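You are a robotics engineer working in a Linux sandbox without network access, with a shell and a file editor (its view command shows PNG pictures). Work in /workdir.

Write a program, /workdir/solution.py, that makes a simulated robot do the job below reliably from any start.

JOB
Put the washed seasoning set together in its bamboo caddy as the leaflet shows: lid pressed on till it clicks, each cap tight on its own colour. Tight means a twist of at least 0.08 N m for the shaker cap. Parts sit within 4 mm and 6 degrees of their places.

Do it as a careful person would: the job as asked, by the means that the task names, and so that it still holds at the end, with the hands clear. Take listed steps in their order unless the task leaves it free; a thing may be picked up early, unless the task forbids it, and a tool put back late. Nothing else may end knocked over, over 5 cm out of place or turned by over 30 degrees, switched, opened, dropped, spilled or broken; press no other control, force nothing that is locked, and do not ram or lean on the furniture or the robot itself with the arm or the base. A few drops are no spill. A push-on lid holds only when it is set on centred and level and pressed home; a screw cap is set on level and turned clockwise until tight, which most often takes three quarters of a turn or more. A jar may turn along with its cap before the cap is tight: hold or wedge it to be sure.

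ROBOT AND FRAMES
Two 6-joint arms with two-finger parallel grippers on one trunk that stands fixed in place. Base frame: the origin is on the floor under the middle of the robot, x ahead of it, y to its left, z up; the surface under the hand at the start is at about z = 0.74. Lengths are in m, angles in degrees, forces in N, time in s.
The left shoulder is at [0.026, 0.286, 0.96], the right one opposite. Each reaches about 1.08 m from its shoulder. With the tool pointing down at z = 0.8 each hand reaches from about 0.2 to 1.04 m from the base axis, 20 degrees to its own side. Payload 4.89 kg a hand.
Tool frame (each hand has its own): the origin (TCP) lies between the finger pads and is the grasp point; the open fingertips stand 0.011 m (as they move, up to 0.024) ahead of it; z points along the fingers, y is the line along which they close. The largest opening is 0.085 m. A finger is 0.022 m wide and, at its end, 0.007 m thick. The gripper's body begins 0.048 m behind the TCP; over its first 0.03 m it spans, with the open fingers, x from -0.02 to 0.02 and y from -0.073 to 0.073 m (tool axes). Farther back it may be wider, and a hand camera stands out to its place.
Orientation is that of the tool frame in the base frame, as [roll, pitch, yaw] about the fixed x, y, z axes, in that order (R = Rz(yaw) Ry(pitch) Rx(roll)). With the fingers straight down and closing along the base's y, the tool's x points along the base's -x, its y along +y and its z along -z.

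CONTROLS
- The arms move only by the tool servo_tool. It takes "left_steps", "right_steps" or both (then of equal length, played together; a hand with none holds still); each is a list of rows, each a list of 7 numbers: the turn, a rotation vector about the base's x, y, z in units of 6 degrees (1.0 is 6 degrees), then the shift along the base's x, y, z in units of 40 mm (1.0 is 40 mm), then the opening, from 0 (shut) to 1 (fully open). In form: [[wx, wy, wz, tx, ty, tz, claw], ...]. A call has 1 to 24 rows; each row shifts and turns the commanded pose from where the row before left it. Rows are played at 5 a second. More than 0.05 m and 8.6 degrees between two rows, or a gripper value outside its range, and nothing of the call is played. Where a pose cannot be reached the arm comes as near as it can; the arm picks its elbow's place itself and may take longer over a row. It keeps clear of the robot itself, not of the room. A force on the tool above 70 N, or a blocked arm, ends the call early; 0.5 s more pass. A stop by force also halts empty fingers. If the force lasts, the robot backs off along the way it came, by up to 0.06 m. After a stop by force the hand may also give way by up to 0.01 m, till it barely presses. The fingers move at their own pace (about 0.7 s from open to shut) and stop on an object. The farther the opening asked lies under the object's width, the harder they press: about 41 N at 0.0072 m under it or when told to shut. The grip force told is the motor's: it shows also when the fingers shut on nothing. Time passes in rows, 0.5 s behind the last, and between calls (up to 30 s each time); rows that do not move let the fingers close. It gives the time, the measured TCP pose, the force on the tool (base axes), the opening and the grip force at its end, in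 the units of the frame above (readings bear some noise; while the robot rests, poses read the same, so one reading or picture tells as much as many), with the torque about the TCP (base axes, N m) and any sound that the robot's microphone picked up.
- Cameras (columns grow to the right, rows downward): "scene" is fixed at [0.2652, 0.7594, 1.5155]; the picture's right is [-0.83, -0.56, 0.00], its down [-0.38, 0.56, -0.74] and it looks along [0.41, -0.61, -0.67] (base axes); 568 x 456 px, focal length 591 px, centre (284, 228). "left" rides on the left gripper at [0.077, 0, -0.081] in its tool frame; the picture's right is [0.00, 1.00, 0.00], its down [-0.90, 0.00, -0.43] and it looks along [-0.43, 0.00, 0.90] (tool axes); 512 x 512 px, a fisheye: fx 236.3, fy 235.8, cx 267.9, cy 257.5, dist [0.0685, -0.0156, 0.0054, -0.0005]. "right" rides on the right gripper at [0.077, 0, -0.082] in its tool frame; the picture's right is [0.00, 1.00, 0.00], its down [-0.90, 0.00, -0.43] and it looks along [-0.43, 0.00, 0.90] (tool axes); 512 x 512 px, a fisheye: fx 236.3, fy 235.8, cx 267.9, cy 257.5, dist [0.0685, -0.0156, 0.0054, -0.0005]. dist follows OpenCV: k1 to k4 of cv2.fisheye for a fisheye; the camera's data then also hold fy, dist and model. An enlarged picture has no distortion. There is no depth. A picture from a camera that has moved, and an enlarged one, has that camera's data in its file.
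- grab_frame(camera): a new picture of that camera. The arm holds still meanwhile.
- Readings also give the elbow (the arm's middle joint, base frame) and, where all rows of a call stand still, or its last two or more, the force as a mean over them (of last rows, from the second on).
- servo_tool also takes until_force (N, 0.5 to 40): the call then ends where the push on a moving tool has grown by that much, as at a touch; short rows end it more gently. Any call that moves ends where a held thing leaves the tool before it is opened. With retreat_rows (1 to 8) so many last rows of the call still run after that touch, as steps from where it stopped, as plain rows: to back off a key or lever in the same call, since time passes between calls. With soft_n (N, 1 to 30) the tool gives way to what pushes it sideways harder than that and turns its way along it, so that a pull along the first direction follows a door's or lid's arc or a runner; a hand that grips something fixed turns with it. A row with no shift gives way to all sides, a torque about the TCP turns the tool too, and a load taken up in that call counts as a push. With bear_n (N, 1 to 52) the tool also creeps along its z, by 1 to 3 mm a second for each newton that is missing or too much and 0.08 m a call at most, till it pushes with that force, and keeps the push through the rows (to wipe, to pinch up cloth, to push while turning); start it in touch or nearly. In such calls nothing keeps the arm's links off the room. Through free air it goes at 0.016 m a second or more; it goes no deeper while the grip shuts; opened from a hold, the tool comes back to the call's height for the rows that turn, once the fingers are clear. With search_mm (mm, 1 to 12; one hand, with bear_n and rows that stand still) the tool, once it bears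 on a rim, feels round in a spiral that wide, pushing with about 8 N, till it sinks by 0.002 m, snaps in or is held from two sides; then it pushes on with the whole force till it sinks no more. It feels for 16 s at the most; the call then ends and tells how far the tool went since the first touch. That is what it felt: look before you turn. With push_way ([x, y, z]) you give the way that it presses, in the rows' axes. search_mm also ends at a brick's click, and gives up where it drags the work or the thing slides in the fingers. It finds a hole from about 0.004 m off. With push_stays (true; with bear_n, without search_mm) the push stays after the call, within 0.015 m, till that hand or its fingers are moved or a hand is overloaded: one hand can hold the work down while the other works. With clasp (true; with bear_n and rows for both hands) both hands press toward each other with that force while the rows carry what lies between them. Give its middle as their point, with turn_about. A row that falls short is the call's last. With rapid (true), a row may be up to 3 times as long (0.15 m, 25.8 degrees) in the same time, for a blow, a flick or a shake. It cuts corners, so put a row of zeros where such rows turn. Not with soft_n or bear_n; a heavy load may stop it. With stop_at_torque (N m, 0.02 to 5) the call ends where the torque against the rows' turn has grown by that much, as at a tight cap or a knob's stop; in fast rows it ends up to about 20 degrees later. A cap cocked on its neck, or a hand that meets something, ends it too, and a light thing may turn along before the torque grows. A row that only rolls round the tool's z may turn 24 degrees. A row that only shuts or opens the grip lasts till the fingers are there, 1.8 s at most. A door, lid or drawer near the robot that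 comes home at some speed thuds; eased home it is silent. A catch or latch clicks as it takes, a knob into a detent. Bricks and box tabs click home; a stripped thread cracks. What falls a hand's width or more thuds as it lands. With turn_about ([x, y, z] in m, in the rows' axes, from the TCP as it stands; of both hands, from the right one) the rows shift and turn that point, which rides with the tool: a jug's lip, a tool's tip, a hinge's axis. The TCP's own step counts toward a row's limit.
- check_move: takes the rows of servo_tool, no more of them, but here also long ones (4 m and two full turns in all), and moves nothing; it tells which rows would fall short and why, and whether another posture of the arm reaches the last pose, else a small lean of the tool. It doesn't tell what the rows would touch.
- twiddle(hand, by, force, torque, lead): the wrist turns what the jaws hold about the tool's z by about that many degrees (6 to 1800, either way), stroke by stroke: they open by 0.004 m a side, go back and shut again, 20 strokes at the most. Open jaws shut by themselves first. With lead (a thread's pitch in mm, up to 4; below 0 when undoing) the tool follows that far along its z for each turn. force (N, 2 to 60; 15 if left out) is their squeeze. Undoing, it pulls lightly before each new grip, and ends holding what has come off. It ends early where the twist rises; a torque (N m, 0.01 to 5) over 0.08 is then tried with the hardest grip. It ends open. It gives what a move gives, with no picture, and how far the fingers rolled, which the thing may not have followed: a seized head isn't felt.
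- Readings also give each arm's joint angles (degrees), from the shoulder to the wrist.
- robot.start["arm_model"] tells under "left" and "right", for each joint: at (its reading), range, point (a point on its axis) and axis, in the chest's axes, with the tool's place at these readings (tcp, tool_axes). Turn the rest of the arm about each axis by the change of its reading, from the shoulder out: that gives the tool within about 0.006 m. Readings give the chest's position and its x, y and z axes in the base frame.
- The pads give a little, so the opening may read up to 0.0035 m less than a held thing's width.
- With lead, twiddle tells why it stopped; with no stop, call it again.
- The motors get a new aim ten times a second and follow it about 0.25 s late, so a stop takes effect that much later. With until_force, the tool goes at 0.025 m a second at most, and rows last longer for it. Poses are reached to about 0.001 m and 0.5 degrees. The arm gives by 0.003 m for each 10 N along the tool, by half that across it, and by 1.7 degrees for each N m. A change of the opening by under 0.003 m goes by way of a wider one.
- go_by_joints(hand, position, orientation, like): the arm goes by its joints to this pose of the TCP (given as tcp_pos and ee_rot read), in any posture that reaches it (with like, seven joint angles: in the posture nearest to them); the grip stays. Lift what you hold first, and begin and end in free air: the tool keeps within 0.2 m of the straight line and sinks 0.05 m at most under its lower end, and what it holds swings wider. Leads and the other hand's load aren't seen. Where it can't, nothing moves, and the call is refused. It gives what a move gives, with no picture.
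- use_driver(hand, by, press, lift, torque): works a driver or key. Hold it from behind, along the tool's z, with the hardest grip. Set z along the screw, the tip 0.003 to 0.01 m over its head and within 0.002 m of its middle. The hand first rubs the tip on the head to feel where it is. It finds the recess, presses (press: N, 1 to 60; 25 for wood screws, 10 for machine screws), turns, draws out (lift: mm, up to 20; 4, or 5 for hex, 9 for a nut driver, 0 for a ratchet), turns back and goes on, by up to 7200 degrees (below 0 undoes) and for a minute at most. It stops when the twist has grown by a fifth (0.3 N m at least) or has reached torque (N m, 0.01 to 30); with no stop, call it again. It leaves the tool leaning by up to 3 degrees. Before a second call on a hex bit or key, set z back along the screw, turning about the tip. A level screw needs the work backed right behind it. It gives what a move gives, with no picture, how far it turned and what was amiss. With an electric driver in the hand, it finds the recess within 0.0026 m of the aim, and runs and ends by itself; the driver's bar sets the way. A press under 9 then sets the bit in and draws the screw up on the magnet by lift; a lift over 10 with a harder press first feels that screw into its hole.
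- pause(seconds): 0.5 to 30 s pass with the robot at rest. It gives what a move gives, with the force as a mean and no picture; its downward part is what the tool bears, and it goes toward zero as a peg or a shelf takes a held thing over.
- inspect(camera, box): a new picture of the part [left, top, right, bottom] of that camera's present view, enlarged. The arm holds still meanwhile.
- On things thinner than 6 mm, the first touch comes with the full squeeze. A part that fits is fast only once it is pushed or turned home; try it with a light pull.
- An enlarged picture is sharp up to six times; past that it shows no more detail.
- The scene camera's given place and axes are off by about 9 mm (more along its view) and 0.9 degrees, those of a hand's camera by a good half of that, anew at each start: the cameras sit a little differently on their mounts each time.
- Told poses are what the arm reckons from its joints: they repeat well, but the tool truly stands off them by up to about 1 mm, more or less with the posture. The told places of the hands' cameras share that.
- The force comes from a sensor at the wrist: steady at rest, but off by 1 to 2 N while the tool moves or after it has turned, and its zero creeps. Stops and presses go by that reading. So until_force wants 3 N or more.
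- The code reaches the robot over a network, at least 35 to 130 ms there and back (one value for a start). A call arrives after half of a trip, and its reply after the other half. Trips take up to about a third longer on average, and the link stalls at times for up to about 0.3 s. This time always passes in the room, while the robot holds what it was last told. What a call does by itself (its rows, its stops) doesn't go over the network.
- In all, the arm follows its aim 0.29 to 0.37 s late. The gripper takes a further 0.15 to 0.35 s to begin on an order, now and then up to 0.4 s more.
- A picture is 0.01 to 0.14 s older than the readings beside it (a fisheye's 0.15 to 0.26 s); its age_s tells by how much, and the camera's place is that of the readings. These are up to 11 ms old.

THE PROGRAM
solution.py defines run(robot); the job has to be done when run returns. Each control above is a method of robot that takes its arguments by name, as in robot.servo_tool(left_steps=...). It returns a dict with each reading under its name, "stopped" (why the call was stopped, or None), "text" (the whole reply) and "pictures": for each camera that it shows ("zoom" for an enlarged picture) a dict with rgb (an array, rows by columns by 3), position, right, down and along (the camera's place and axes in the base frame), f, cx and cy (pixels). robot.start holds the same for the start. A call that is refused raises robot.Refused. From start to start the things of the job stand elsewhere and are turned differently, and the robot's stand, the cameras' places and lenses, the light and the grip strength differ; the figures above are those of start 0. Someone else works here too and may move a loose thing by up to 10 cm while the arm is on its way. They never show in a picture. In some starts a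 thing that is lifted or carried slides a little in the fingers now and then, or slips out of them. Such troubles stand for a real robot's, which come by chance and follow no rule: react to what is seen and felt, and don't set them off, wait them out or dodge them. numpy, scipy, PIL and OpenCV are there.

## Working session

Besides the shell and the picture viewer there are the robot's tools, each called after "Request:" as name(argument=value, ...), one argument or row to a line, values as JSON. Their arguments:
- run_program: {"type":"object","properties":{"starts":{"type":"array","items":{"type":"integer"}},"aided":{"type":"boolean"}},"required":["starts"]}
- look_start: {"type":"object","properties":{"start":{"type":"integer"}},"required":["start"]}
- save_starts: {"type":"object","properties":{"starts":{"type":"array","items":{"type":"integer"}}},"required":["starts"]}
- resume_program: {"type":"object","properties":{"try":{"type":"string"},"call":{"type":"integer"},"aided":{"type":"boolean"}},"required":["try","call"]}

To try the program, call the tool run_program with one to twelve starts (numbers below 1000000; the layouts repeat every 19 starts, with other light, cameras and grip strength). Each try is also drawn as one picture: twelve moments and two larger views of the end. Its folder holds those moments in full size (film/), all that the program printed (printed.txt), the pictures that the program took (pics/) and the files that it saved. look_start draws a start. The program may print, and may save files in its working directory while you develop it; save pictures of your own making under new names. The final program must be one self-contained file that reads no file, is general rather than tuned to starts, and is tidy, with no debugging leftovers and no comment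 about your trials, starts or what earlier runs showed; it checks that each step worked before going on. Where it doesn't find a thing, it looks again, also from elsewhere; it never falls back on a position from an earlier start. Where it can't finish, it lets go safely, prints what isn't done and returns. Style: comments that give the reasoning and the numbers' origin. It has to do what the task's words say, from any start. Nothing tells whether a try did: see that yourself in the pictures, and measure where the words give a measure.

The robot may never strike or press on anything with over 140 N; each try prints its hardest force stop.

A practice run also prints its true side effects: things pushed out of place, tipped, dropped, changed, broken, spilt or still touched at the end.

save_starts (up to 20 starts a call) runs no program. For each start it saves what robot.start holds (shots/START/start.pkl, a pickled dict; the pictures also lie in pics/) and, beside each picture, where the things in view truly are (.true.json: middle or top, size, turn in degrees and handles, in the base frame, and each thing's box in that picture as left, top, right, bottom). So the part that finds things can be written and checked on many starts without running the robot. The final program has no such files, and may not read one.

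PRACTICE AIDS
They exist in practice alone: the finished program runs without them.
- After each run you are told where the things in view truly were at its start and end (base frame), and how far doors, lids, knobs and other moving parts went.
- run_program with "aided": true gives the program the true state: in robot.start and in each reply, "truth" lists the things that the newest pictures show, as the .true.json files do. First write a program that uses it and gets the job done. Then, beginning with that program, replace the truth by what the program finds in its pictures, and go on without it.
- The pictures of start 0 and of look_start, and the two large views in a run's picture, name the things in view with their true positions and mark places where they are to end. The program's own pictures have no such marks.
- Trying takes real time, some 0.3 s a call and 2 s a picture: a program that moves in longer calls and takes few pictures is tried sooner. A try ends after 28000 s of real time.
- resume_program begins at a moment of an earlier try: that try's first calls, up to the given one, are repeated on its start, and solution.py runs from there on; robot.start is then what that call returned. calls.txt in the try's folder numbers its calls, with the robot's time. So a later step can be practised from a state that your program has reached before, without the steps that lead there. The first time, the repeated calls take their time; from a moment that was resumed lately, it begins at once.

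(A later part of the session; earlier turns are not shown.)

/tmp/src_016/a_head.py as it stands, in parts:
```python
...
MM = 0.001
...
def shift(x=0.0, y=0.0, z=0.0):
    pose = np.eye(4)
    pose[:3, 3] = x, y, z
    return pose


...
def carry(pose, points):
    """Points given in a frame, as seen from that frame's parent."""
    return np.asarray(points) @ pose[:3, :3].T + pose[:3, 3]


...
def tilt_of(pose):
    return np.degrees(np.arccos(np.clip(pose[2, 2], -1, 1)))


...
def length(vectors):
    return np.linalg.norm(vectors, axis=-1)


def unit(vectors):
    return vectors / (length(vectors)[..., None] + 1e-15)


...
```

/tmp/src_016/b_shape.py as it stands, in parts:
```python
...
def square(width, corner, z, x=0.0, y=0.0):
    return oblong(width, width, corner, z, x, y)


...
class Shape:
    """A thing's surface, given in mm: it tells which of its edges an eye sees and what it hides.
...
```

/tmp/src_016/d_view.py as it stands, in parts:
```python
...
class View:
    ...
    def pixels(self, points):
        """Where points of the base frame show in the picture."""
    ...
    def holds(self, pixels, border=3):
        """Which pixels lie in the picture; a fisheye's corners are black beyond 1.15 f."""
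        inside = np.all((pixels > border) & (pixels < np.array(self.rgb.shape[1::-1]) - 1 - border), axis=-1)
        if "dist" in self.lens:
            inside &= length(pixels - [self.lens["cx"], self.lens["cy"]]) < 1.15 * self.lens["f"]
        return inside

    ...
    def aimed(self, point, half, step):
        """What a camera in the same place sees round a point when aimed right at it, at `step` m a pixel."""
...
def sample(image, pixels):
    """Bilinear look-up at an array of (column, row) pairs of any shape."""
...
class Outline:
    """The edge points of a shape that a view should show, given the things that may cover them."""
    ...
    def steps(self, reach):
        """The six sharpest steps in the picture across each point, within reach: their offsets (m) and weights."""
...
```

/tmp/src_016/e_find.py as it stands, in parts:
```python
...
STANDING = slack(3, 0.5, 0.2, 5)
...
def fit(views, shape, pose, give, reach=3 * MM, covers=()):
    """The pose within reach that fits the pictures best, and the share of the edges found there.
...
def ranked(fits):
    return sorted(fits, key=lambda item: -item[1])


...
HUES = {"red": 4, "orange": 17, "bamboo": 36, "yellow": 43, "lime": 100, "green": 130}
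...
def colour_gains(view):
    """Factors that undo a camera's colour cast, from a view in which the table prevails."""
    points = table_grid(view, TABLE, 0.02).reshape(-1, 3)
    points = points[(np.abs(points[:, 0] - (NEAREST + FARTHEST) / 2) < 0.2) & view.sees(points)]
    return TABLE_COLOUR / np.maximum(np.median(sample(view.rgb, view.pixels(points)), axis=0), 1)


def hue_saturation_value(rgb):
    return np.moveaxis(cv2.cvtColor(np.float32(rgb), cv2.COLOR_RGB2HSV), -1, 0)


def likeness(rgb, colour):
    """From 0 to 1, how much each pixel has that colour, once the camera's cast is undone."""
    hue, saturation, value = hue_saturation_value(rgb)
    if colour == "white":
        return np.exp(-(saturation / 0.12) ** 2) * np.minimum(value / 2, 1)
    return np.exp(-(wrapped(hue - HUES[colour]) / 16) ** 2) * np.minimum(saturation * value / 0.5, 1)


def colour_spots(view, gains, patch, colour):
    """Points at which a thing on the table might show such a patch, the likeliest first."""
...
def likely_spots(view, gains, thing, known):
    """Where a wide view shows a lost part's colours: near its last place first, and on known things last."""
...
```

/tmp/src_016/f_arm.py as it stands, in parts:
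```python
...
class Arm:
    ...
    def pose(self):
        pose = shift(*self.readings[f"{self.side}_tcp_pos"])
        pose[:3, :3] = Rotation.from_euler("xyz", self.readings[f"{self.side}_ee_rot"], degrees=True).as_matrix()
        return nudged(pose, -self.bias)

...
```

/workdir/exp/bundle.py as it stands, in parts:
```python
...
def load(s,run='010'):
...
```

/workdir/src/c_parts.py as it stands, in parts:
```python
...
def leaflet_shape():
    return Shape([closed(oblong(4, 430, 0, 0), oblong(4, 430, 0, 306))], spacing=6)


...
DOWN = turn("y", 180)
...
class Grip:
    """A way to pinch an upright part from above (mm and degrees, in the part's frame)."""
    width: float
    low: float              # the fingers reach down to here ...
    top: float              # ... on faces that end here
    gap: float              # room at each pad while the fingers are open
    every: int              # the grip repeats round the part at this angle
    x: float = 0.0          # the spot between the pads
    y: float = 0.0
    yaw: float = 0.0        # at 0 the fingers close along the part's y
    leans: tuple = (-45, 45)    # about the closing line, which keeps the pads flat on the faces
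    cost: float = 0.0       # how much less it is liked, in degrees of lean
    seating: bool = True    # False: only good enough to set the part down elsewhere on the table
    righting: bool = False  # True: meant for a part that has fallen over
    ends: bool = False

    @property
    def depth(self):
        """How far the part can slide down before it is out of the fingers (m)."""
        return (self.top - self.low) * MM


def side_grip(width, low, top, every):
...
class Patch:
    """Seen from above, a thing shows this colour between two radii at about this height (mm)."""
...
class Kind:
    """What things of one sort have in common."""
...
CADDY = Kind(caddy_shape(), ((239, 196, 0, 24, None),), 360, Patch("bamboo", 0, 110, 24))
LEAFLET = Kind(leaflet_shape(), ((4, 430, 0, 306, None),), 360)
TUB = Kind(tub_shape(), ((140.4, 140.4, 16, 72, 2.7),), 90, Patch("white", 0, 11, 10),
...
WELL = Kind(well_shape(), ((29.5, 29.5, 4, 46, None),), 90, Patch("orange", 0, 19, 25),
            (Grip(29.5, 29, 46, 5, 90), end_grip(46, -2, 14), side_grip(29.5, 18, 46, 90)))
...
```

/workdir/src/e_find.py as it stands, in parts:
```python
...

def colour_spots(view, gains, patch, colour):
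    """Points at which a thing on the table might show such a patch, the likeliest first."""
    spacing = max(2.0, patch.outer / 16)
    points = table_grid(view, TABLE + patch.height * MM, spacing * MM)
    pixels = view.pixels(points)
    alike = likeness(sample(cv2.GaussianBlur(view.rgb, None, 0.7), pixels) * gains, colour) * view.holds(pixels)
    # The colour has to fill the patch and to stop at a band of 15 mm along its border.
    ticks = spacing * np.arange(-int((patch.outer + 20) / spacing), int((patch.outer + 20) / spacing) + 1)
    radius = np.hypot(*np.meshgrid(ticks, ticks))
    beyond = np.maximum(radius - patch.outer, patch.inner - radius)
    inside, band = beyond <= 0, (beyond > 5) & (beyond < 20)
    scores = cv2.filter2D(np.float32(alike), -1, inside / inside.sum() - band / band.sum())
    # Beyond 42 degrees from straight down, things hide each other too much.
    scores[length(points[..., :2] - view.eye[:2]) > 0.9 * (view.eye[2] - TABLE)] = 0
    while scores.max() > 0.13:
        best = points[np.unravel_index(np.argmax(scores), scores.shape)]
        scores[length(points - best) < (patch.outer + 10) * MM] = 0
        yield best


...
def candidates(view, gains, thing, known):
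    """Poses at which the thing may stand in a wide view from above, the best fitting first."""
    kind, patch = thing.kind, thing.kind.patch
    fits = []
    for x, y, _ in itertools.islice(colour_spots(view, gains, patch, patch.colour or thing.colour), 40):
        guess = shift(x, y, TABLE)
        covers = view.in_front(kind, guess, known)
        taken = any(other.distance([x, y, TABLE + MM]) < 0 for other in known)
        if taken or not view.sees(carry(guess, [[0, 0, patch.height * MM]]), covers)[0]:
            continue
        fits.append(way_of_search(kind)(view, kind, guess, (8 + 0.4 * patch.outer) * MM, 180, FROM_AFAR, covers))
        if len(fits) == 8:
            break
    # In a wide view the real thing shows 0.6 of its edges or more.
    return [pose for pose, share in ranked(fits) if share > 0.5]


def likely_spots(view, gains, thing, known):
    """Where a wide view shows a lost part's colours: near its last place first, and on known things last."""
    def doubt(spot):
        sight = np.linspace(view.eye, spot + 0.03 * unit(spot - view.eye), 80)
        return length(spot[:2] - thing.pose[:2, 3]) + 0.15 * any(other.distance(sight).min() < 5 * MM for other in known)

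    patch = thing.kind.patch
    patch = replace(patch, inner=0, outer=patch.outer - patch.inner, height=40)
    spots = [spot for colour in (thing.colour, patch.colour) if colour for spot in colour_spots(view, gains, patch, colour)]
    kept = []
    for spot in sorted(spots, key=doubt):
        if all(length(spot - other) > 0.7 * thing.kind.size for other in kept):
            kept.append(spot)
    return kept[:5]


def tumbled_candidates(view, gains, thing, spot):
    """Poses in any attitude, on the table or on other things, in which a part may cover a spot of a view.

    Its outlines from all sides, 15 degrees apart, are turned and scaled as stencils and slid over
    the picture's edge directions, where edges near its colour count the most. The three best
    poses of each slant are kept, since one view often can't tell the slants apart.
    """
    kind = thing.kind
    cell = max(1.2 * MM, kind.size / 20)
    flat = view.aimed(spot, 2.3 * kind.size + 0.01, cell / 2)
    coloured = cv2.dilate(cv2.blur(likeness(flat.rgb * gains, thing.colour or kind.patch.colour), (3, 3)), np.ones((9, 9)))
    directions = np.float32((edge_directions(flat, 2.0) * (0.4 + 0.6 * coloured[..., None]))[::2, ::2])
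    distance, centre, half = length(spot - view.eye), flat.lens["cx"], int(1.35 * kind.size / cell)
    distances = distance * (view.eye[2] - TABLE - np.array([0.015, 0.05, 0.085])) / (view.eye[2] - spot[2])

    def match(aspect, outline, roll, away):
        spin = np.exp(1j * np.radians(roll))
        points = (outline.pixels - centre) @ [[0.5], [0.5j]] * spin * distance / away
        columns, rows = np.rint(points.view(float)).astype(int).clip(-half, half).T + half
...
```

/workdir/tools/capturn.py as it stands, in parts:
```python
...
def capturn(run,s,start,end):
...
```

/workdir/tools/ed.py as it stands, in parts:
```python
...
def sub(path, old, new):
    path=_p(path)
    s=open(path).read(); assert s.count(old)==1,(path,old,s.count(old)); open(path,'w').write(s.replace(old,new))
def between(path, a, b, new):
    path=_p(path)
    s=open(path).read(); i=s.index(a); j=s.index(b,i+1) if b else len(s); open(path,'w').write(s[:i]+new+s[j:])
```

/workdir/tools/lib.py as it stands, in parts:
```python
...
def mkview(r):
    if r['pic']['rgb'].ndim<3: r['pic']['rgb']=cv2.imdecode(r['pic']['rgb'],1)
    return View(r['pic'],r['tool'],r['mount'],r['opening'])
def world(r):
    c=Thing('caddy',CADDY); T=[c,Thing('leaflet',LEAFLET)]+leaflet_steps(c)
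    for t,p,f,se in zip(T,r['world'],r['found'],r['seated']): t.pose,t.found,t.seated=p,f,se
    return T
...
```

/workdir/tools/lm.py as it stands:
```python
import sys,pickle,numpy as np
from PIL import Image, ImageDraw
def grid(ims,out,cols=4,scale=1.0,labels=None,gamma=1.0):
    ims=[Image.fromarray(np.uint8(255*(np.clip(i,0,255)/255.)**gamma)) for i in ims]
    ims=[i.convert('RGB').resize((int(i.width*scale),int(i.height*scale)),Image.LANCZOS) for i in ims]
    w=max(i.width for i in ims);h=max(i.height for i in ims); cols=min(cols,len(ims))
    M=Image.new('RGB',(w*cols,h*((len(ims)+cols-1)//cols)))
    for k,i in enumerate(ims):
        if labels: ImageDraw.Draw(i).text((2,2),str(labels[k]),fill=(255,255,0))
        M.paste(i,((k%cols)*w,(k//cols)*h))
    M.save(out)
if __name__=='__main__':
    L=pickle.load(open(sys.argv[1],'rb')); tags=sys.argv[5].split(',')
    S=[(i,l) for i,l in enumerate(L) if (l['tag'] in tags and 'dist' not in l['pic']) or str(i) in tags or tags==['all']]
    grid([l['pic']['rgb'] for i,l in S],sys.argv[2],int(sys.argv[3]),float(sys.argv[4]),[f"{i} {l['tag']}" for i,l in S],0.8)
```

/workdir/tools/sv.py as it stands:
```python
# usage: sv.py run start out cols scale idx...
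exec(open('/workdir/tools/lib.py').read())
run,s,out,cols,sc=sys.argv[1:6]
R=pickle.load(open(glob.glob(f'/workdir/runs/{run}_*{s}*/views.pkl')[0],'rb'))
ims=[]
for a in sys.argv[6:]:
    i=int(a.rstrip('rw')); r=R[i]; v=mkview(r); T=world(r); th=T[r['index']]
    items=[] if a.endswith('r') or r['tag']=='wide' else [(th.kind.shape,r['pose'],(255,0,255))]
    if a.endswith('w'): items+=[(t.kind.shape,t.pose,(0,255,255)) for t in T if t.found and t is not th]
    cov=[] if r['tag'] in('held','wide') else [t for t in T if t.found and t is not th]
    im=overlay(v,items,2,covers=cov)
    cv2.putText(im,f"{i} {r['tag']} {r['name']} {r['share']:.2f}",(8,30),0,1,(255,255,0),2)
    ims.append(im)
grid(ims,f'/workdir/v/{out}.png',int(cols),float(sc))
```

View /workdir/v/a.png

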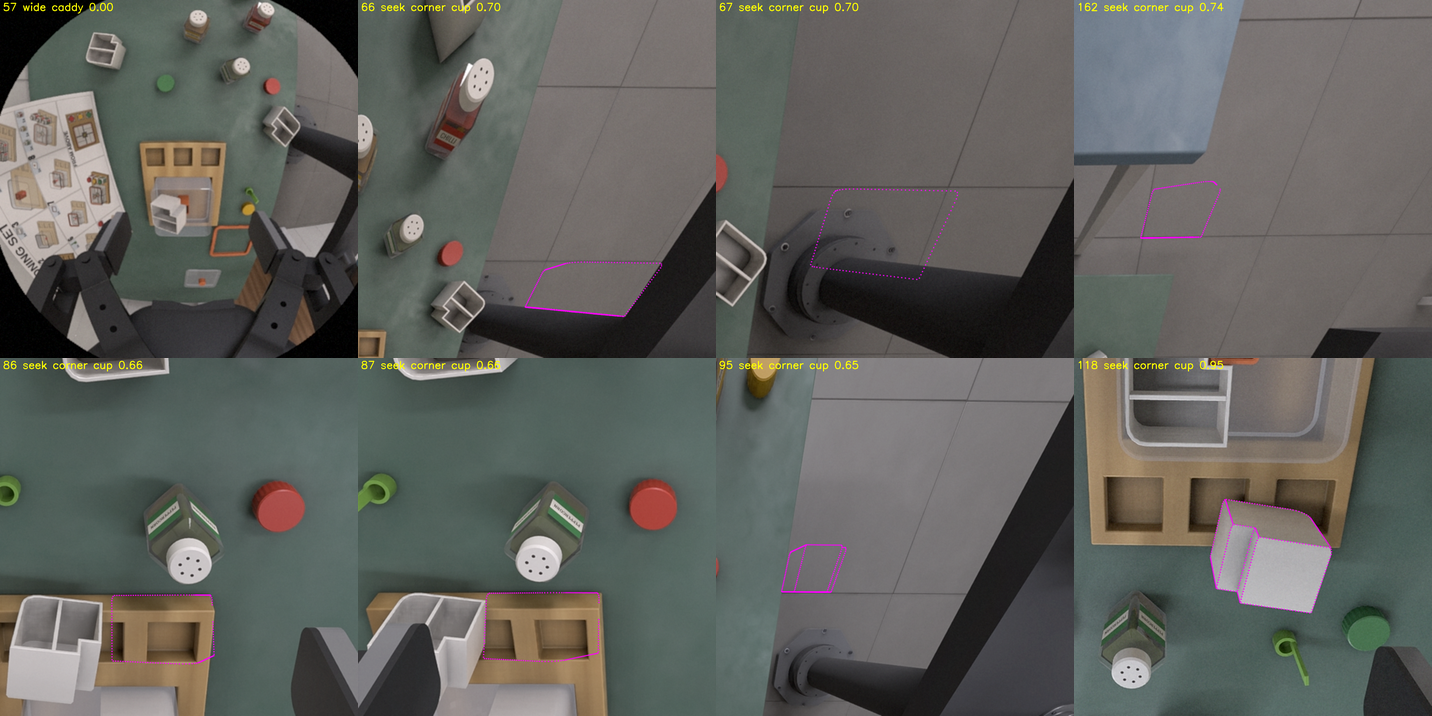

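```bash
cd /workdir; cat exp/seeds.py exp/tumble.py tools/ed.py; ls -la /tmp/drops.pkl /tmp/tumble.pkl
```

```text
exec(open('/workdir/tools/lib.py').read())
st=pickle.load(open('/workdir/shots/0/start.pkl','rb')); rb=types.SimpleNamespace(start=st)
for side in HANDS:
    a=Arm(rb,side,dict(st)); print(side,a.base,a.sidestep,a.wrist_link,a.tool_length,a.span)
S=pickle.load(open('/tmp/drops.pkl','rb')); out=collections.defaultdict(list)
for k,(s,i,w,r) in enumerate(S):
    T=world(r); th=T[r['index']]; kind=th.kind
    if r['centre'][2]<0.7: continue
    v=mkview(w); g=colour_gains(v); known=[t for t in T if t.found]
    patch=replace(kind.patch,inner=0,outer=kind.patch.outer-kind.patch.inner,height=40)
    spots=list(itertools.islice(colour_spots(v,g,patch,patch.colour or th.colour),60))
    def key(sp):
        line=np.linspace(v.eye,sp+0.03*unit(sp-v.eye),60)
        return length(sp[:2]-th.pose[:2,3])+0.15*any(o.distance(line).min()<0.005 for o in known)
    spots.sort(key=key); kept=[]
    for sp in spots:
        if all(length(sp-q)>0.7*kind.size for q in kept): kept.append(sp)
    d=[length(np.cross(r['centre']-v.eye,unit(sp-v.eye))) for sp in kept]
    rk=next((j for j,x in enumerate(d) if x<0.95*kind.size+0.008),None)
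    out[th.name.split()[-1]].append(rk if rk==0 else f'{k}:{rk}')
for n in out: print(n,*out[n])
# cap inside
R=[]
for k in (18,42,74,80,84,156,8,40):
    r=S[k][3]; vs=[mkview(r),mkview(S[k+1][3])]
    G=pickle.load(open('/tmp/guesses.pkl','rb'))[k]; p,sh=best_tumbled(vs,CAP,G,[]); R.append((vs,p))
for inner,deep,outer in [(i,14.5,37.3) for i in (29,29.5,30,30.5,31,31.5)]+[(30.5,d,37.3) for d in (12,13,15.5)]+[(30.5,14.5,o) for o in (36.5,36.9)]:
    sh=Shape([closed(*(circle(w,z,corners=60) for w,z in ((inner,deep),(inner,0),(outer,0),(37.1,15.9),(35.1,16.9))))])
    print(inner,deep,outer,np.mean([fit(vs,sh,p,TUMBLED/2)[1] for vs,p in R]).round(3),end=' | ')
exec(open('/workdir/tools/lib.py').read())
from multiprocessing import Pool
import re
S=pickle.load(open('/tmp/drops.pkl','rb'))
CACHE=pickle.load(open('/tmp/guesses.pkl','rb')) if os.environ.get('C') else {}
def one(k):
    s,i,w,r=S[k]; T=world(r); th=T[r['index']]; kind=th.kind
    t=[t for t in w['truth'] if length(np.array(t['centre'])-r['centre'])<1e-4]
    if not t or r['centre'][2]<0.7: return None
    v=mkview(r); spot=r['pose'][:3,3]; spot=v.eye+(spot-v.eye)*(v.eye[2]-TABLE-0.04)/(v.eye[2]-spot[2])
    v2=mkview(S[k^1][3])
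    t0=time.time(); G=CACHE.get(k) or tumbled_candidates(v,colour_gains(mkview(w)),th,spot)
    known=[x for x in T if x.found and x.distance(spot)<kind.size+0.05]
    p,sh=best_tumbled([v,v2],kind,G,known); t0=time.time()-t0
    def ok(p,dd=0.005,da=8):
        d=kind.middle(p)-r['centre']; tl=tilt_of(p)
        return length(d)<dd and (abs(tl-t[0]['tilt'])<da or kind is WELL and abs(180-tl-t[0]['tilt'])<da)
    rank=next((j for j,g in enumerate(G) if ok(g,0.08,20)),None)
    if p is None: p=np.eye(4)
    return k,th.name,t[0]['tilt'],G,p,sh,ok(p),rank,t0,(kind.middle(p)-r['centre'])/MM,length(v.eye-v2.eye)
if __name__=='__main__':
    ks=[int(a) for a in sys.argv[1:]] or range(0,len(S),2)
    R=[x for x in Pool(2).map(one,ks,1) if x]
    pickle.dump(R,open('/tmp/tumble.pkl','wb'))
    if not sys.argv[1:]: pickle.dump({x[0]:x[3] for x in R},open('/tmp/guesses.pkl','wb'))
    for name in ('tub','well','cup','dipper$','frame','lid','shaker','cap'):
        Q=[x for x in R if re.search(name,x[1])]
        if Q: print(name,'t%.0f'%np.mean([x[8] for x in Q]),' '.join(f"{sh:.2f}" if o else f"[X{k}({tl}>{tilt_of(p):.0f}) {sh:.2f} r{rank} {d.round().astype(int).tolist()} b{b:.2f}]" for k,n,tl,G,p,sh,o,rank,_,d,b in Q))
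    print(sum(x[6] for x in R),len(R))
def _p(path):
    if '/' in path: return path
    return '/workdir/src/'+path+('' if path.endswith('.py') else '.py')
def sub(path, old, new):
    path=_p(path)
    s=open(path).read(); assert s.count(old)==1,(path,old,s.count(old)); open(path,'w').write(s.replace(old,new))
def between(path, a, b, new):
    path=_p(path)
    s=open(path).read(); i=s.index(a); j=s.index(b,i+1) if b else len(s); open(path,'w').write(s[:i]+new+s[j:])
-rw-r--r-- 1 agent agent 104460401 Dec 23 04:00 /tmp/drops.pkl
-rw-r--r-- 1 agent agent    503367 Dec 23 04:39 /tmp/tumble.pkl
```

```bash
cd /workdir; export OMP_NUM_THREADS=1 OPENBLAS_NUM_THREADS=1; cat > /tmp/t.py <<'E'
exec(open('/workdir/tools/lib.py').read())
W=[]
for f in sorted(glob.glob('runs/01[2-6]*/views.pkl')):
    R=pickle.load(open(f,'rb'))
    for i,r in enumerate(R):
        if r['tag']=='meas' and r['name']=='dipper well' and r['share']>0.55 and not r['seated'][r['index']]:
            W.append((f.split('/')[1],i,r))
pickle.dump(W,open('/tmp/wells.pkl','wb')); print(len(W))
E
python3 /tmp/t.py; cat > exp/wellend.py <<'E'
exec(open('/workdir/tools/lib.py').read())
W=pickle.load(open('/tmp/wells.pkl','rb'))
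CH=Shape(marks=[square(25.2,1.5,46)],spacing=1); E=shift(z=WELL.height)@DOWN
for n,i,r in W:
    v=mkview(r); o=[]
    if r['pose'][2,3]>0.748 and tilt_of(r['pose'])<5: continue
    for p0 in (r['pose'],fit([v],WELL.shape,r['pose']@E,STANDING)[0]):
      for g in (p0,p0@E):
        f=g[:3,2]@unit(v.eye-carry(g,[0,0,WELL.height]))
        if f>0.2:
            ol=Outline(v,CH,g); off,w=ol.steps(0.3*MM)
            o.append('%.2f'%np.mean(((abs(off)<0.35*MM)*w).max(axis=1)>0.2)); ff=f
    print(n.replace('_start',':'),i,'f%.1f s%.0f'%(ff,ol.scale*MM),*o,end=' | ')
E
python3 exp/wellend.py
```

```text
76
012:39 49 f0.9 s9 0.96 0.97 | 012:53 46 f0.9 s10 0.98 0.98 | 012:56 44 f0.9 s10 0.77 0.78 | 013:38 47 f0.9 s9 0.76 0.78 | 013:40 49 f0.9 s10 0.79 0.86 | 013:41 45 f0.8 s10 0.88 0.87 | 013:43 45 f0.8 s10 0.67 0.66 | 013:46 50 f0.9 s10 1.00 0.99 | 013:53 57 f0.9 s10 0.96 0.96 | 014:42 50 f0.9 s9 0.83 0.83 | 014:44 43 f0.8 s10 0.70 0.66 | 014:45 49 f0.8 s9 0.68 0.66 | 014:47 45 f0.8 s9 0.89 0.89 | 014:48 45 f1.0 s10 0.98 0.98 | 014:49 45 f0.9 s9 0.85 0.83 | 014:50 46 f0.9 s10 0.99 0.97 | 014:51 57 f0.9 s9 0.92 0.93 | 014:52 41 f0.8 s10 0.86 0.85 | 014:54 47 f0.8 s10 0.91 0.91 | 014:55 48 f0.8 s9 0.88 0.86 | 014:57 47 f0.8 s9 0.87 0.85 | 015:900 65 f0.9 s9 0.94 0.93 | 015:902 44 f0.8 s10 1.00 0.97 | 015:903 44 f0.9 s9 0.85 0.88 | 015:904 43 f0.8 s10 0.90 0.91 | 015:905 47 f0.9 s9 0.99 0.99 | 015:906 53 f0.8 s9 0.93 0.85 | 015:907 42 f0.8 s10 0.95 0.95 | 015:908 43 f0.9 s10 0.99 0.91 | 015:909 43 f0.8 s10 0.89 0.86 | 016:910 45 f0.8 s9 0.96 0.95 | 016:911 42 f0.8 s9 0.78 0.79 | 016:912 51 f0.9 s10 0.84 0.83 | 016:913 48 f0.8 s10 0.99 0.98 | 016:914 47 f0.9 s10 0.85 0.85 | 016:915 46 f0.9 s9 0.99 0.99 | 016:915 50 f0.3 s8 0.78 0.78 | 016:915 52 f0.3 s8 0.89 0.88 | 016:915 53 f0.3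 s8 | 016:915 55 f0.5 s8 0.00 0.12 | 016:915 56 f0.9 s9 0.00 0.00 | 016:916 46 f0.8 s10 0.99 1.00 | 016:917 42 f0.8 s10 0.89 0.89 | 
```

```bash
cd /workdir; cat tools/capturn.py; grep -h "screw\|open \|regrip\|PLAN.*cap" runs/016_start913/log.txt | cut -c1-120 | tail -48
```

```text
exec(open('/workdir/tools/lib.py').read())
def capturn(run,s,start,end):
    R=pickle.load(open(f'/workdir/runs/{run}_start{s}/views.pkl','rb')); out=[]
    for c,a,b in zip(('red','yellow','green'),start,end):
        h=[i for i,r in enumerate(R) if r['tag']=='held' and r['name']==c+' cap'][-1]
        m=[i for i,r in enumerate(R[:h]) if r['tag']=='meas' and r['name']==c+' cap'][-1]
        d=yaw_of(R[h]['tool']@inverse(R[m]['tool']))
        out.append((c,round(360+(a+d-b)%360)))
    print(run,s,out[::-1])
[469 859s] screw 172 [-0.2  1.  -1.4] [ 0.6 -2.1  3.6] 0.02 36.4 False
[472 871s]   open [ 0.5  0.6 -3.1] 1.3
[474 873s] regrip [ 1.   1.9 -0.9] [-0.6  3.9 -1.9] -0.04
[475 876s] screw 262 [ 0.7  0.  -1.6] [ 0.3 -0.7  0.9] 0.05 36.7 False
[476 880s] screw 352 [-0.6  0.4 -2.5] [-0.8 -4.   4. ] 0.0 36.7 False
[477 883s] screw 442 [-0.6  1.7 -3.2] [-0.1 -2.9  4.1] 0.01 36.7 False
[478 885s] screw 495 [ 0.4  1.7 -3.6] [ 0.8 -1.5  4.9] 0.04 36.7 False
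[481 898s]   open [ 0.6  1.6 -5.3] 3.7
[483 900s] regrip [ 0.9  1.6 -3.3] [-0.3  5.5 -2.5] -0.01
[484 905s] screw 533 [ 0.7  0.9 -3.8] [-0.4 -0.1  0.1] 0.0 36.7 True
[486 909s]   open [ 0.6  1.1 -3.7] 4.0
[488 912s] regrip [ 0.7  1.2 -3.9] [-0.2 -0.3  0.1] 0.03
[489 915s] screw 544 [ 0.5  1.2 -4.1] [0.2 0.5 0. ] -0.03 36.4 True
[494 921s] PLAN yellow cap right 0 37 True 6
[513 953s] screw 90 [-1.   0.6 -0.7] [ 0.7 -3.2  3.3] 0.03 36.0 False
[514 956s] screw 172 [-1.2  1.2 -1.3] [-0.2 -1.9  4. ] -0.01 36.0 False
[517 969s]   open [-0.3  1.9 -2.6] 1.3
[519 972s] regrip [ 0.2  1.2 -1.7] [-0.3  4.9 -2. ] -0.01
[520 975s] screw 262 [ 0.3  0.5 -2.3] [-0.3 -1.3  0.7] 0.02 36.7 False
[521 979s] screw 352 [-0.3  0.3 -2.9] [ 0.1 -0.7  4.4] 0.01 36.7 False
[522 982s] screw 442 [-0.1  1.1 -3.8] [ 1.6 -0.8  3.7] 0.05 36.7 False
[523 984s] screw 495 [ 0.1  1.  -4.2] [ 2.5 -1.2  3.6] 0.02 36.7 False
[526 997s]   open [ 0.3  1.3 -5.8] 3.7
[528 1000s] regrip [ 0.1  1.8 -3.6] [-0.3  5.4 -2.5] 0.0
[529 1006s] screw 537 [ 0.3  1.6 -3.7] [ 0.7 -0.7  0.1] 0.0 36.7 True
[530 1007s] screw 539 [ 0.3  1.7 -3.8] [-0.2  0.2  0.2] 0.0 36.7 True
[535 1013s] PLAN red cap left -10 37 True 37
[560 1053s] PLAN red cap left -10 37 True 37
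[575 1091s] screw 90 [ 0.8  2.3 -0.9] [ 3.  -7.5 -2.6] 0.07 36.4 False
[577 1097s]   open [ 0.7 -0.3 -1.6] 0.7
[579 1099s] regrip [ 0.   0.4 -0.3] [ 1.3 -0.8  0.5] 0.02
[580 1105s] screw 180 [ 0.4  2.9 -1.1] [ 2.5 -7.8 -4.7] 0.09 36.4 False
[582 1110s]   open [-0.4  0.2 -1.8] 1.3
[584 1112s] regrip [ 0.  -0.1 -2.2] [-1.  -0.5  0.3] 0.0
[585 1117s] screw 270 [ 1.1  2.8 -2.6] [ 2.5 -6.1 -6.4] 0.08 36.4 False
[587 1122s]   open [ 0.2  0.  -3.4] 2.0
[589 1125s] regrip [ 0.  -0.1 -0.8] [0.6 0.2 1.5] -0.01
[590 1129s] screw 360 [ 1.1  2.7 -1.2] [ 2.8 -6.7 -2.9] 0.07 36.4 False
[592 1135s]   open [-0.6 -0.1 -2.5] 2.7
[594 1138s] regrip [ 0.6  0.5 -2.4] [ 0.   0.1 -0.1] -0.01
[595 1142s] screw 450 [ 1.4  2.9 -3.1] [ 2.7 -8.2 -3.7] 0.07 36.4 False
[597 1147s]   open [ 0.6 -0.4 -3.5] 3.4
[599 1150s] regrip [ 0.   0.5 -3.4] [ 0.2 -0.2  0.9] -0.01
[600 1152s] screw 495 [-0.2  2.  -3.9] [ 2.9 -3.5 -0.3] 0.07 36.4 False
[601 1158s] screw 531 [ 1.   3.4 -4. ] [ 0.  -3.2 -1.9] 0.05 36.4 True
[603 1162s]   open [-0.2 -0.3 -3.7] 4.0
[605 1166s] regrip [-0.2  0.  -4.1] [-1.2  2.   3.9] -0.1
[606 1167s] screw 536 [-0.2  0.1 -4.2] [ 1.2 -0.3 -0.4] 0.01 36.7 True
```

```bash
cd /workdir; export OMP_NUM_THREADS=1 OPENBLAS_NUM_THREADS=1; python3 - <<'E'
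exec(open('tools/capturn.py').read())
capturn('016',913,(18,5,-172),(-145,-158,-8)); capturn('016',915,(-7,166,103),(176,10,-73)); capturn('016',917,(68,17,-84),(-8,-132,111))
E
grep -h "torque grew" runs/016_start91[357]/log.txt | cut -c1-200 | head -4; sed -n '/^\[290 /,/^\[365 /p' runs/016_start917/log.txt | cut -c1-130 | head -42
```

```text
016 913 [('green', 540), ('yellow', 536), ('red', 536)]
016 915 [('green', 535), ('yellow', 521), ('red', 537)]
016 917 [('green', 540), ('yellow', 538), ('red', 451)]
[484 905s]    ! servo_tool ['stopped in row 17 (right hand): the torque grew by the amount asked; the commanded pose is now the measured one']
[489 915s]    ! servo_tool ['stopped in row 6 (right hand): the torque grew by the amount asked; the commanded pose is now the measured one']
[529 1006s]    ! servo_tool ['stopped in row 18 (right hand): the torque grew by the amount asked; the commanded pose is now the measured one']
[530 1007s]    ! servo_tool ['stopped in row 3 (right hand): the torque grew by the amount asked; the commanded pose is now the measured one']
[290 516s] TROUBLE DROPPED
[296 526s]   v79 wide caddy 0.00 F ([0.0, 0.0, 0.0], 0)
[304 530s]   v80 seek lid 0.51  ([0.427, 0.744, 0.829], -106)
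[304 530s]   v81 seek lid 0.51  ([0.427, 0.744, 0.829], -106)
[305 530s]   v82 seek lid 0.33  ([0.533, 0.847, 0.822], 167)
[305 530s]   v83 seek lid 0.33  ([0.533, 0.847, 0.822], 167)
[306 530s]   v84 seek lid 0.46  ([0.409, 0.733, 0.842], 155)
[306 530s]   v85 seek lid 0.46  ([0.409, 0.733, 0.842], 155)
[307 530s]   v86 seek lid 0.00  ([0.42, 0.316, 0.78], 0)
[307 530s]   v87 seek lid 0.00  ([0.42, 0.316, 0.78], 0)
[308 530s]   v88 seek lid 0.76  ([0.786, 0.23, 0.824], -3)
[308 530s]   v89 seek lid 0.76  ([0.786, 0.23, 0.824], -3)
[308 530s] RECOVERED lid [0.787 0.232 0.84 ] 7.2
[308 530s] PLAN lid left 5 28 True 6
[312 596s]   v90 meas lid 0.63  [-0.1  2.7  1.3  1.1 -1.1 -0.6]
[315 601s] grip 28.0 35.4 [-0.3 -0.2  0.5]
[319 606s]   v91 held lid 0.57 F [ 0.2  0.5  0.2 -0.   0.1  0. ]
[320 606s]   v92 held lid 0.62 F [ 1.1  0.4  0.1  0.1  2.1 -0.1]
[321 606s]   v93 held lid 0.67 F [ 2.   0.3  1.   0.3  6.6 -0.6]
[322 606s]   v94 meas seal frame 0.85  [-0.1 -0.5  0.1 -0.  -0.  -0.1]
[324 609s] down 0 True [ 0.2 -0.4  7.3 -0.  -0.2 -0.2] [-0.2 -0.2 -0.5]
[325 609s]   v95 held lid 0.65 F [-0.3  0.3  0.6 -0.2 -0.2 -0. ]
[326 609s]   v96 held lid 0.73 F [ 1.6 -0.3 -1.4  0.7  0.4 -0.6]
[327 609s]   v97 held lid 0.74 F [ 1.6 -0.2 -1.5  1.   0.5 -0.5]
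[329 612s] down 1 True [0.1 0.9 3.9 0.3 0.2 0.1] [-0.8  0.   1.4]
[329 612s] slid 0.9
[330 615s] press 26 [0.79060769 0.18124531 0.85922208] [-5.6  1.8 25.1]
[331 617s] press 38 [0.79060769 0.18094531 0.85562208] [-7.3  0.9 36.1]
[332 619s] press 50 [0.79080769 0.18084531 0.85552208] [-10.1   2.   49.3]
[333 621s] TROUBLE the lid did not click
[336 626s] PLAN lid left 0 28 True 0
[340 631s]   v98 meas lid 0.52  [ 0.9  2.   0.1  0.  -0.   2. ]
[340 631s] TROUBLE the lid is not where it was
[345 639s]   v99 wide caddy 0.00 F ([0.0, 0.0, 0.0], 0)
[353 643s]   v100 seek lid 0.84  ([0.79, 0.185, 0.821], 2)
[353 643s]   v101 seek lid 0.84  ([0.79, 0.185, 0.821], 2)
[353 643s] RECOVERED lid [0.79  0.185 0.836] 0.0
[353 643s] PLAN lid left 0 28 True 0
[357 660s]   v102 meas lid 0.63  [ 1.2 -1.3  0.5  0.  -0.  -0.3]
[360 665s] grip 27.6 35.4 [ 0.2  0.4 -0.1]
[364 670s]   v103 held lid 0.79 F [-0.   0.1  0.3 -0.   0.3  1. ]
[365 670s]   v104 meas seal frame 0.77  [ 0.9  2.4  0.1 -0.   0.   0.5]
```

```bash
cd /workdir; for d in runs/01[346]*; do echo -n "${d:5}: "; grep -E "v[0-9]+ (meas|held) lid" $d/log.txt | awk '{printf "%s%s ", substr($4,1,1), $6}'; echo; done | grep "m0"; python3 tools/sv.py 016 917 a 3 0.45 90 91 93 94 97 103
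```

```text
013_start38: m0.98 h0.81 m0.92 m0.94 
013_start40: m0.97 h0.80 m0.88 m0.92 
013_start41: m0.97 h0.77 m0.84 m0.96 
013_start43: m0.98 h0.76 m0.94 m0.98 
013_start46: m0.99 h0.79 m0.91 m0.93 
013_start53: m0.99 h0.84 m0.91 m0.96 
014_start42: m0.98 h0.72 h0.75 h0.74 m0.87 m0.89 
014_start44: m0.98 h0.87 m0.98 m0.95 
014_start45: m0.98 h0.85 m0.87 m0.97 
014_start47: m0.98 h0.85 m0.94 
014_start48: m0.99 h0.84 m0.90 m0.94 
014_start49: m0.98 h0.80 m0.87 m0.89 
014_start50: m0.99 h0.80 m0.89 m0.93 
014_start51: m0.99 h0.86 m0.92 m0.88 
014_start52: m0.99 m0.99 h0.83 m0.90 m0.93 
014_start54: m0.98 h0.81 m0.94 m0.90 
014_start55: m0.96 h0.84 m0.91 m0.95 
014_start57: m0.95 h0.78 m0.90 
016_start913: m0.98 h0.75 m0.90 m0.98 
016_start915: m0.95 h0.80 m0.89 m0.93 
016_start917: m0.97 m0.63 h0.57 h0.62 h0.67 h0.65 h0.73 h0.74 m0.52 m0.63 h0.79 m0.89 m0.89 
```

View /workdir/v/a.png

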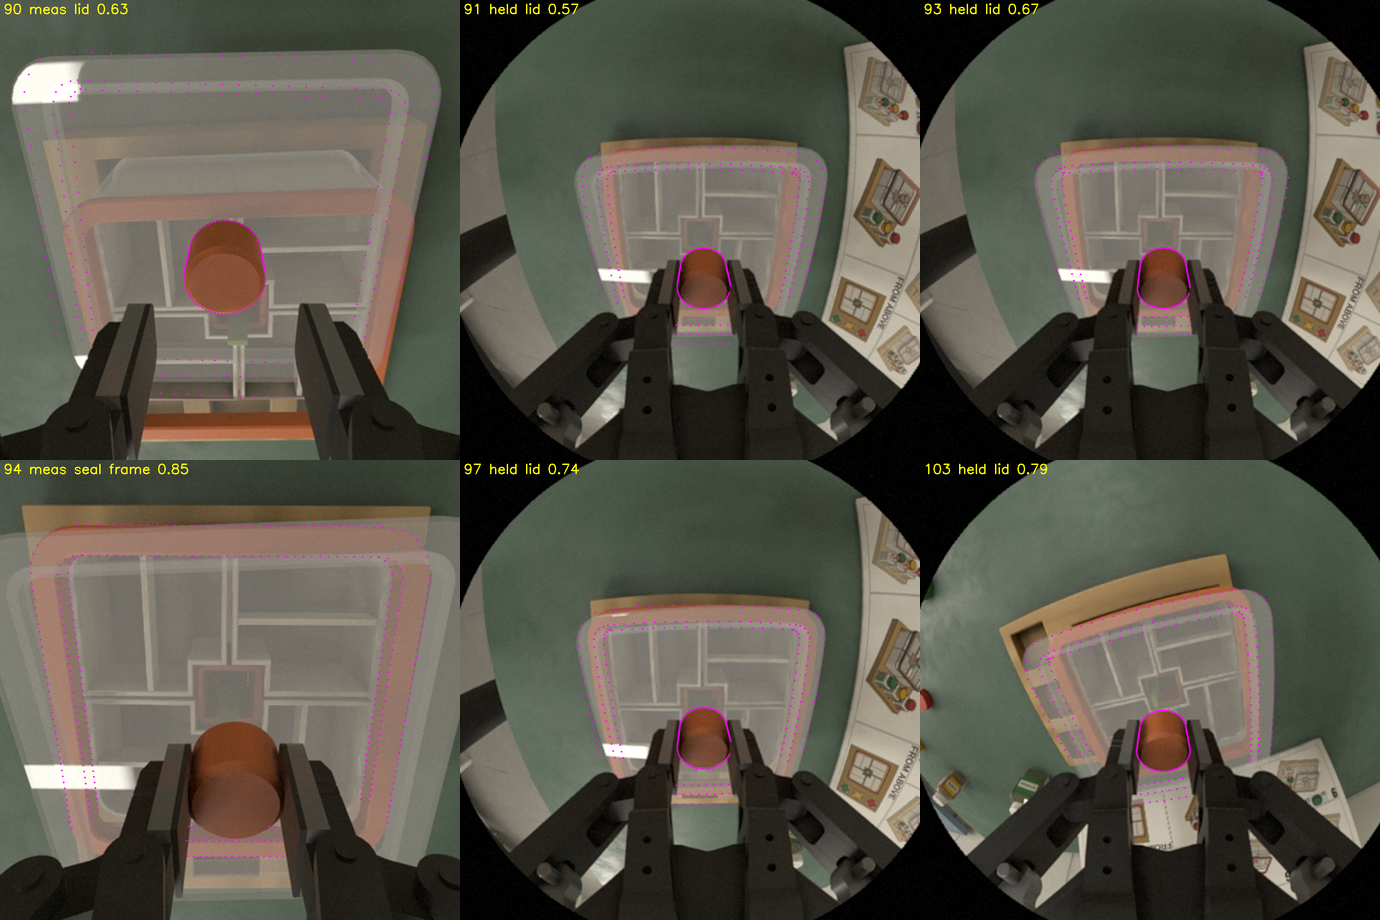

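```bash
cd /workdir; export OMP_NUM_THREADS=1 OPENBLAS_NUM_THREADS=1; python3 - <<'E'
exec(open('tools/ed.py').read())
sub('c_parts','LEAFLET = Kind(leaflet_shape(), ((4, 430, 0, 306, None),), 360)','LEAFLET = Kind(leaflet_shape(), ((4, 430, 0, 306, None),), 360, Patch("white", 0, 150, 130))')
sub('c_parts','''    @property
    def level(self):''','''    @property
    def colours(self):
        return [colour for colour in (self.colour, self.kind.patch.colour) if colour]

    @property
    def level(self):''')
sub('e_find','''def colour_spots(view, gains, patch, colour):
    """Points at which a thing on the table might show such a patch, the likeliest first."""''','''def colour_spots(view, gains, patch, colour, lookalikes=()):
    """Points at which a thing on the table might show such a patch, with their scores; the best first."""''')
sub('e_find','''* view.holds(pixels)
    # The colour has''','''* view.holds(pixels)
    # Known things of a like colour count little, but not nothing: the thing may lie on them.
    weights = np.ones(view.rgb.shape[:2], np.float32)
    for other in lookalikes:
        for corners in view.pixels(carry(other.pose, other.kind.shape.triangles)):
            cv2.fillConvexPoly(weights, np.int32(corners), 0.4)
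    alike = alike * sample(cv2.erode(weights, np.ones((5, 5))), pixels)
    # The colour has''')
sub('e_find','''        best = points[np.unravel_index(np.argmax(scores), scores.shape)]
        scores[length(points - best) < (patch.outer + 10) * MM] = 0
        yield best
''','''        best = points[np.unravel_index(np.argmax(scores), scores.shape)]
        yield best, scores.max()
        scores[length(points - best) < (patch.outer + 10) * MM] = 0
''')
sub('e_find','for x, y, _ in itertools.islice(colour_spots','for (x, y, _), _ in itertools.islice(colour_spots')
between('e_find','def likely_spots','def tumbled_candidates','''def likely_spots(view, gains, thing, known):
    """Where a wide view shows a lost part's colours; the plainest spots and those near its last place first."""
    patch = thing.kind.patch
    patch = replace(patch, inner=0, outer=patch.outer - patch.inner, height=40)
    spots, kept = [], []
    for colour in thing.colours:
        like = {colour} if colour == "white" else {name for name, hue in HUES.items() if abs(hue - HUES[colour]) < 20}
        lookalikes = [other for other in known if like.intersection(other.colours)]
        for spot, score in colour_spots(view, gains, patch, colour, lookalikes):
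            spots.append((spot, score - length(spot[:2] - thing.pose[:2, 3])))
    for spot, _ in ranked(spots):
        if all(length(spot - other) > 0.7 * thing.kind.size for other in kept):
            kept.append(spot)
    return kept[:5]


''')
sub('e_find','likeness(flat.rgb * gains, thing.colour or kind.patch.colour)','likeness(flat.rgb * gains, thing.colours[0])')
E
cat > exp/seeds.py <<'E'
exec(open('/workdir/tools/lib.py').read())
S=pickle.load(open('/tmp/drops.pkl','rb')); out=collections.defaultdict(list)
cases=[(k,w,r,r['centre']) for k,(s,i,w,r) in enumerate(S)]
for s,c,idx in ((910,(0.751,0.111,0.767),None),(911,(0.784,0.234,0.763),range(109)),(912,(0.821,0.08,0.818),range(57,100)),(916,(0.823,-0.164,0.797),range(60,119))):
    R=pickle.load(open(f'runs/016_start{s}/views.pkl','rb'))
    cases+=[(f'{s}.{i}',R[i],R[i+1],np.array(c)) for i in idx or range(len(R)) if R[i]['tag']=='wide' and R[i+1]['tag']=='seek' and R[i+1]['prior'] is not None]
for k,w,r,c in cases:
    T=world(r); th=T[r['index']]; kind=th.kind
    if c[2]<0.7: continue
    v=mkview(w); g=colour_gains(v); known=[t for t in T if t.found]
    kept=likely_spots(v,g,th,known)
    d=[length(np.cross(c-v.eye,unit(sp-v.eye))) for sp in kept]
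    rk=next((j for j,x in enumerate(d) if x<0.95*kind.size+0.008),None)
    out[th.name.split()[-1]].append(rk if rk==0 else f'{k}:{rk}'+(f'({length(c[:2]-v.eye[:2]):.2f})' if rk is None else ''))
for n in out: print(n,*out[n])
E
python3 exp/seeds.py
```

```text
well 0 0 0 0 0 0 0 0 0 0 911.54:None(0.40) 0 0 0 0
cup 0 0 0 0 0 0 30:1 31:1 0 0 0 0 0 0 0 0 0 0 0 0 0 0 0 912.69:None(0.43) 912.80:3 912.91:3 912.97:None(0.43) 916.66:None(0.44) 0 0 0 0
shaker 0 0 0 13:3 0 0 36:1 37:1 46:1 47:1 48:1 49:1 0 0 0 0 0 0 78:1 79:1 0 0 0 0 0 0 100:1 0 0 0 0 0 0 0 0 0 134:2 135:2 0 0
cap 0 0 0 0 0 0 0 0 0 0 0 0 0 0 0 0 0 0 0 0 0 81:1 0 0 0 0 94:None(0.10) 95:None(0.23) 0 0 0 0 124:None(0.17) 125:None(0.09) 0 0 0 0 140:None(0.09) 141:None(0.08) 0 0 152:None(0.03) 153:None(0.04) 156:None(0.11) 0
lid 0 0 0 0 0 0 0 0 0 0 0 0
frame 0 0 26:1 0 0 0 0 0 0 77:1 0 0 0 0 0 0 146:1 0
tub 0 0
dipper 0 0 0 0 0 0 0 0 0 0
```

```bash
cd /workdir; export OMP_NUM_THREADS=1 OPENBLAS_NUM_THREADS=1; cat > /tmp/t.py <<'E'
exec(open('/workdir/tools/lib.py').read())
S=pickle.load(open('/tmp/drops.pkl','rb')); ims=[]
for k in (94,124,140,152,156,80):
    s,i,w,r=S[k]; v=mkview(w); g=colour_gains(v); a=v.aimed(r['centre'],0.06,0.0004)
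    h,sat,val=hue_saturation_value(a.rgb*g); print(k,r['name'],r['centre'],np.median(h[130:170,130:170]),np.median(sat[130:170,130:170]),np.median(val[130:170,130:170]))
    ims.append(np.uint8(a.rgb)); 
    col=r['name'].split()[0]; ims.append(np.uint8(np.dstack([likeness(a.rgb*g,col)*255]*3)))
grid(ims,'v/a.png',4,0.8)
E
python3 /tmp/t.py
```

```text
94 red cap [ 0.789 -0.175  0.748] 129.62614 0.40464485 1.2835488
124 green cap [0.786 0.066 0.764] 41.098263 0.8297238 1.1495616
140 green cap [ 0.846 -0.079  0.748] 47.87928 0.76572526 1.9537094
152 yellow cap [ 0.761 -0.18   0.754] 358.4541 0.4901048 1.8762347
156 green cap [0.621 0.053 0.749] 157.1413 0.23983426 1.0233809
80 yellow cap [0.804 0.003 0.756] 42.146088 0.7283357 1.1434009
```

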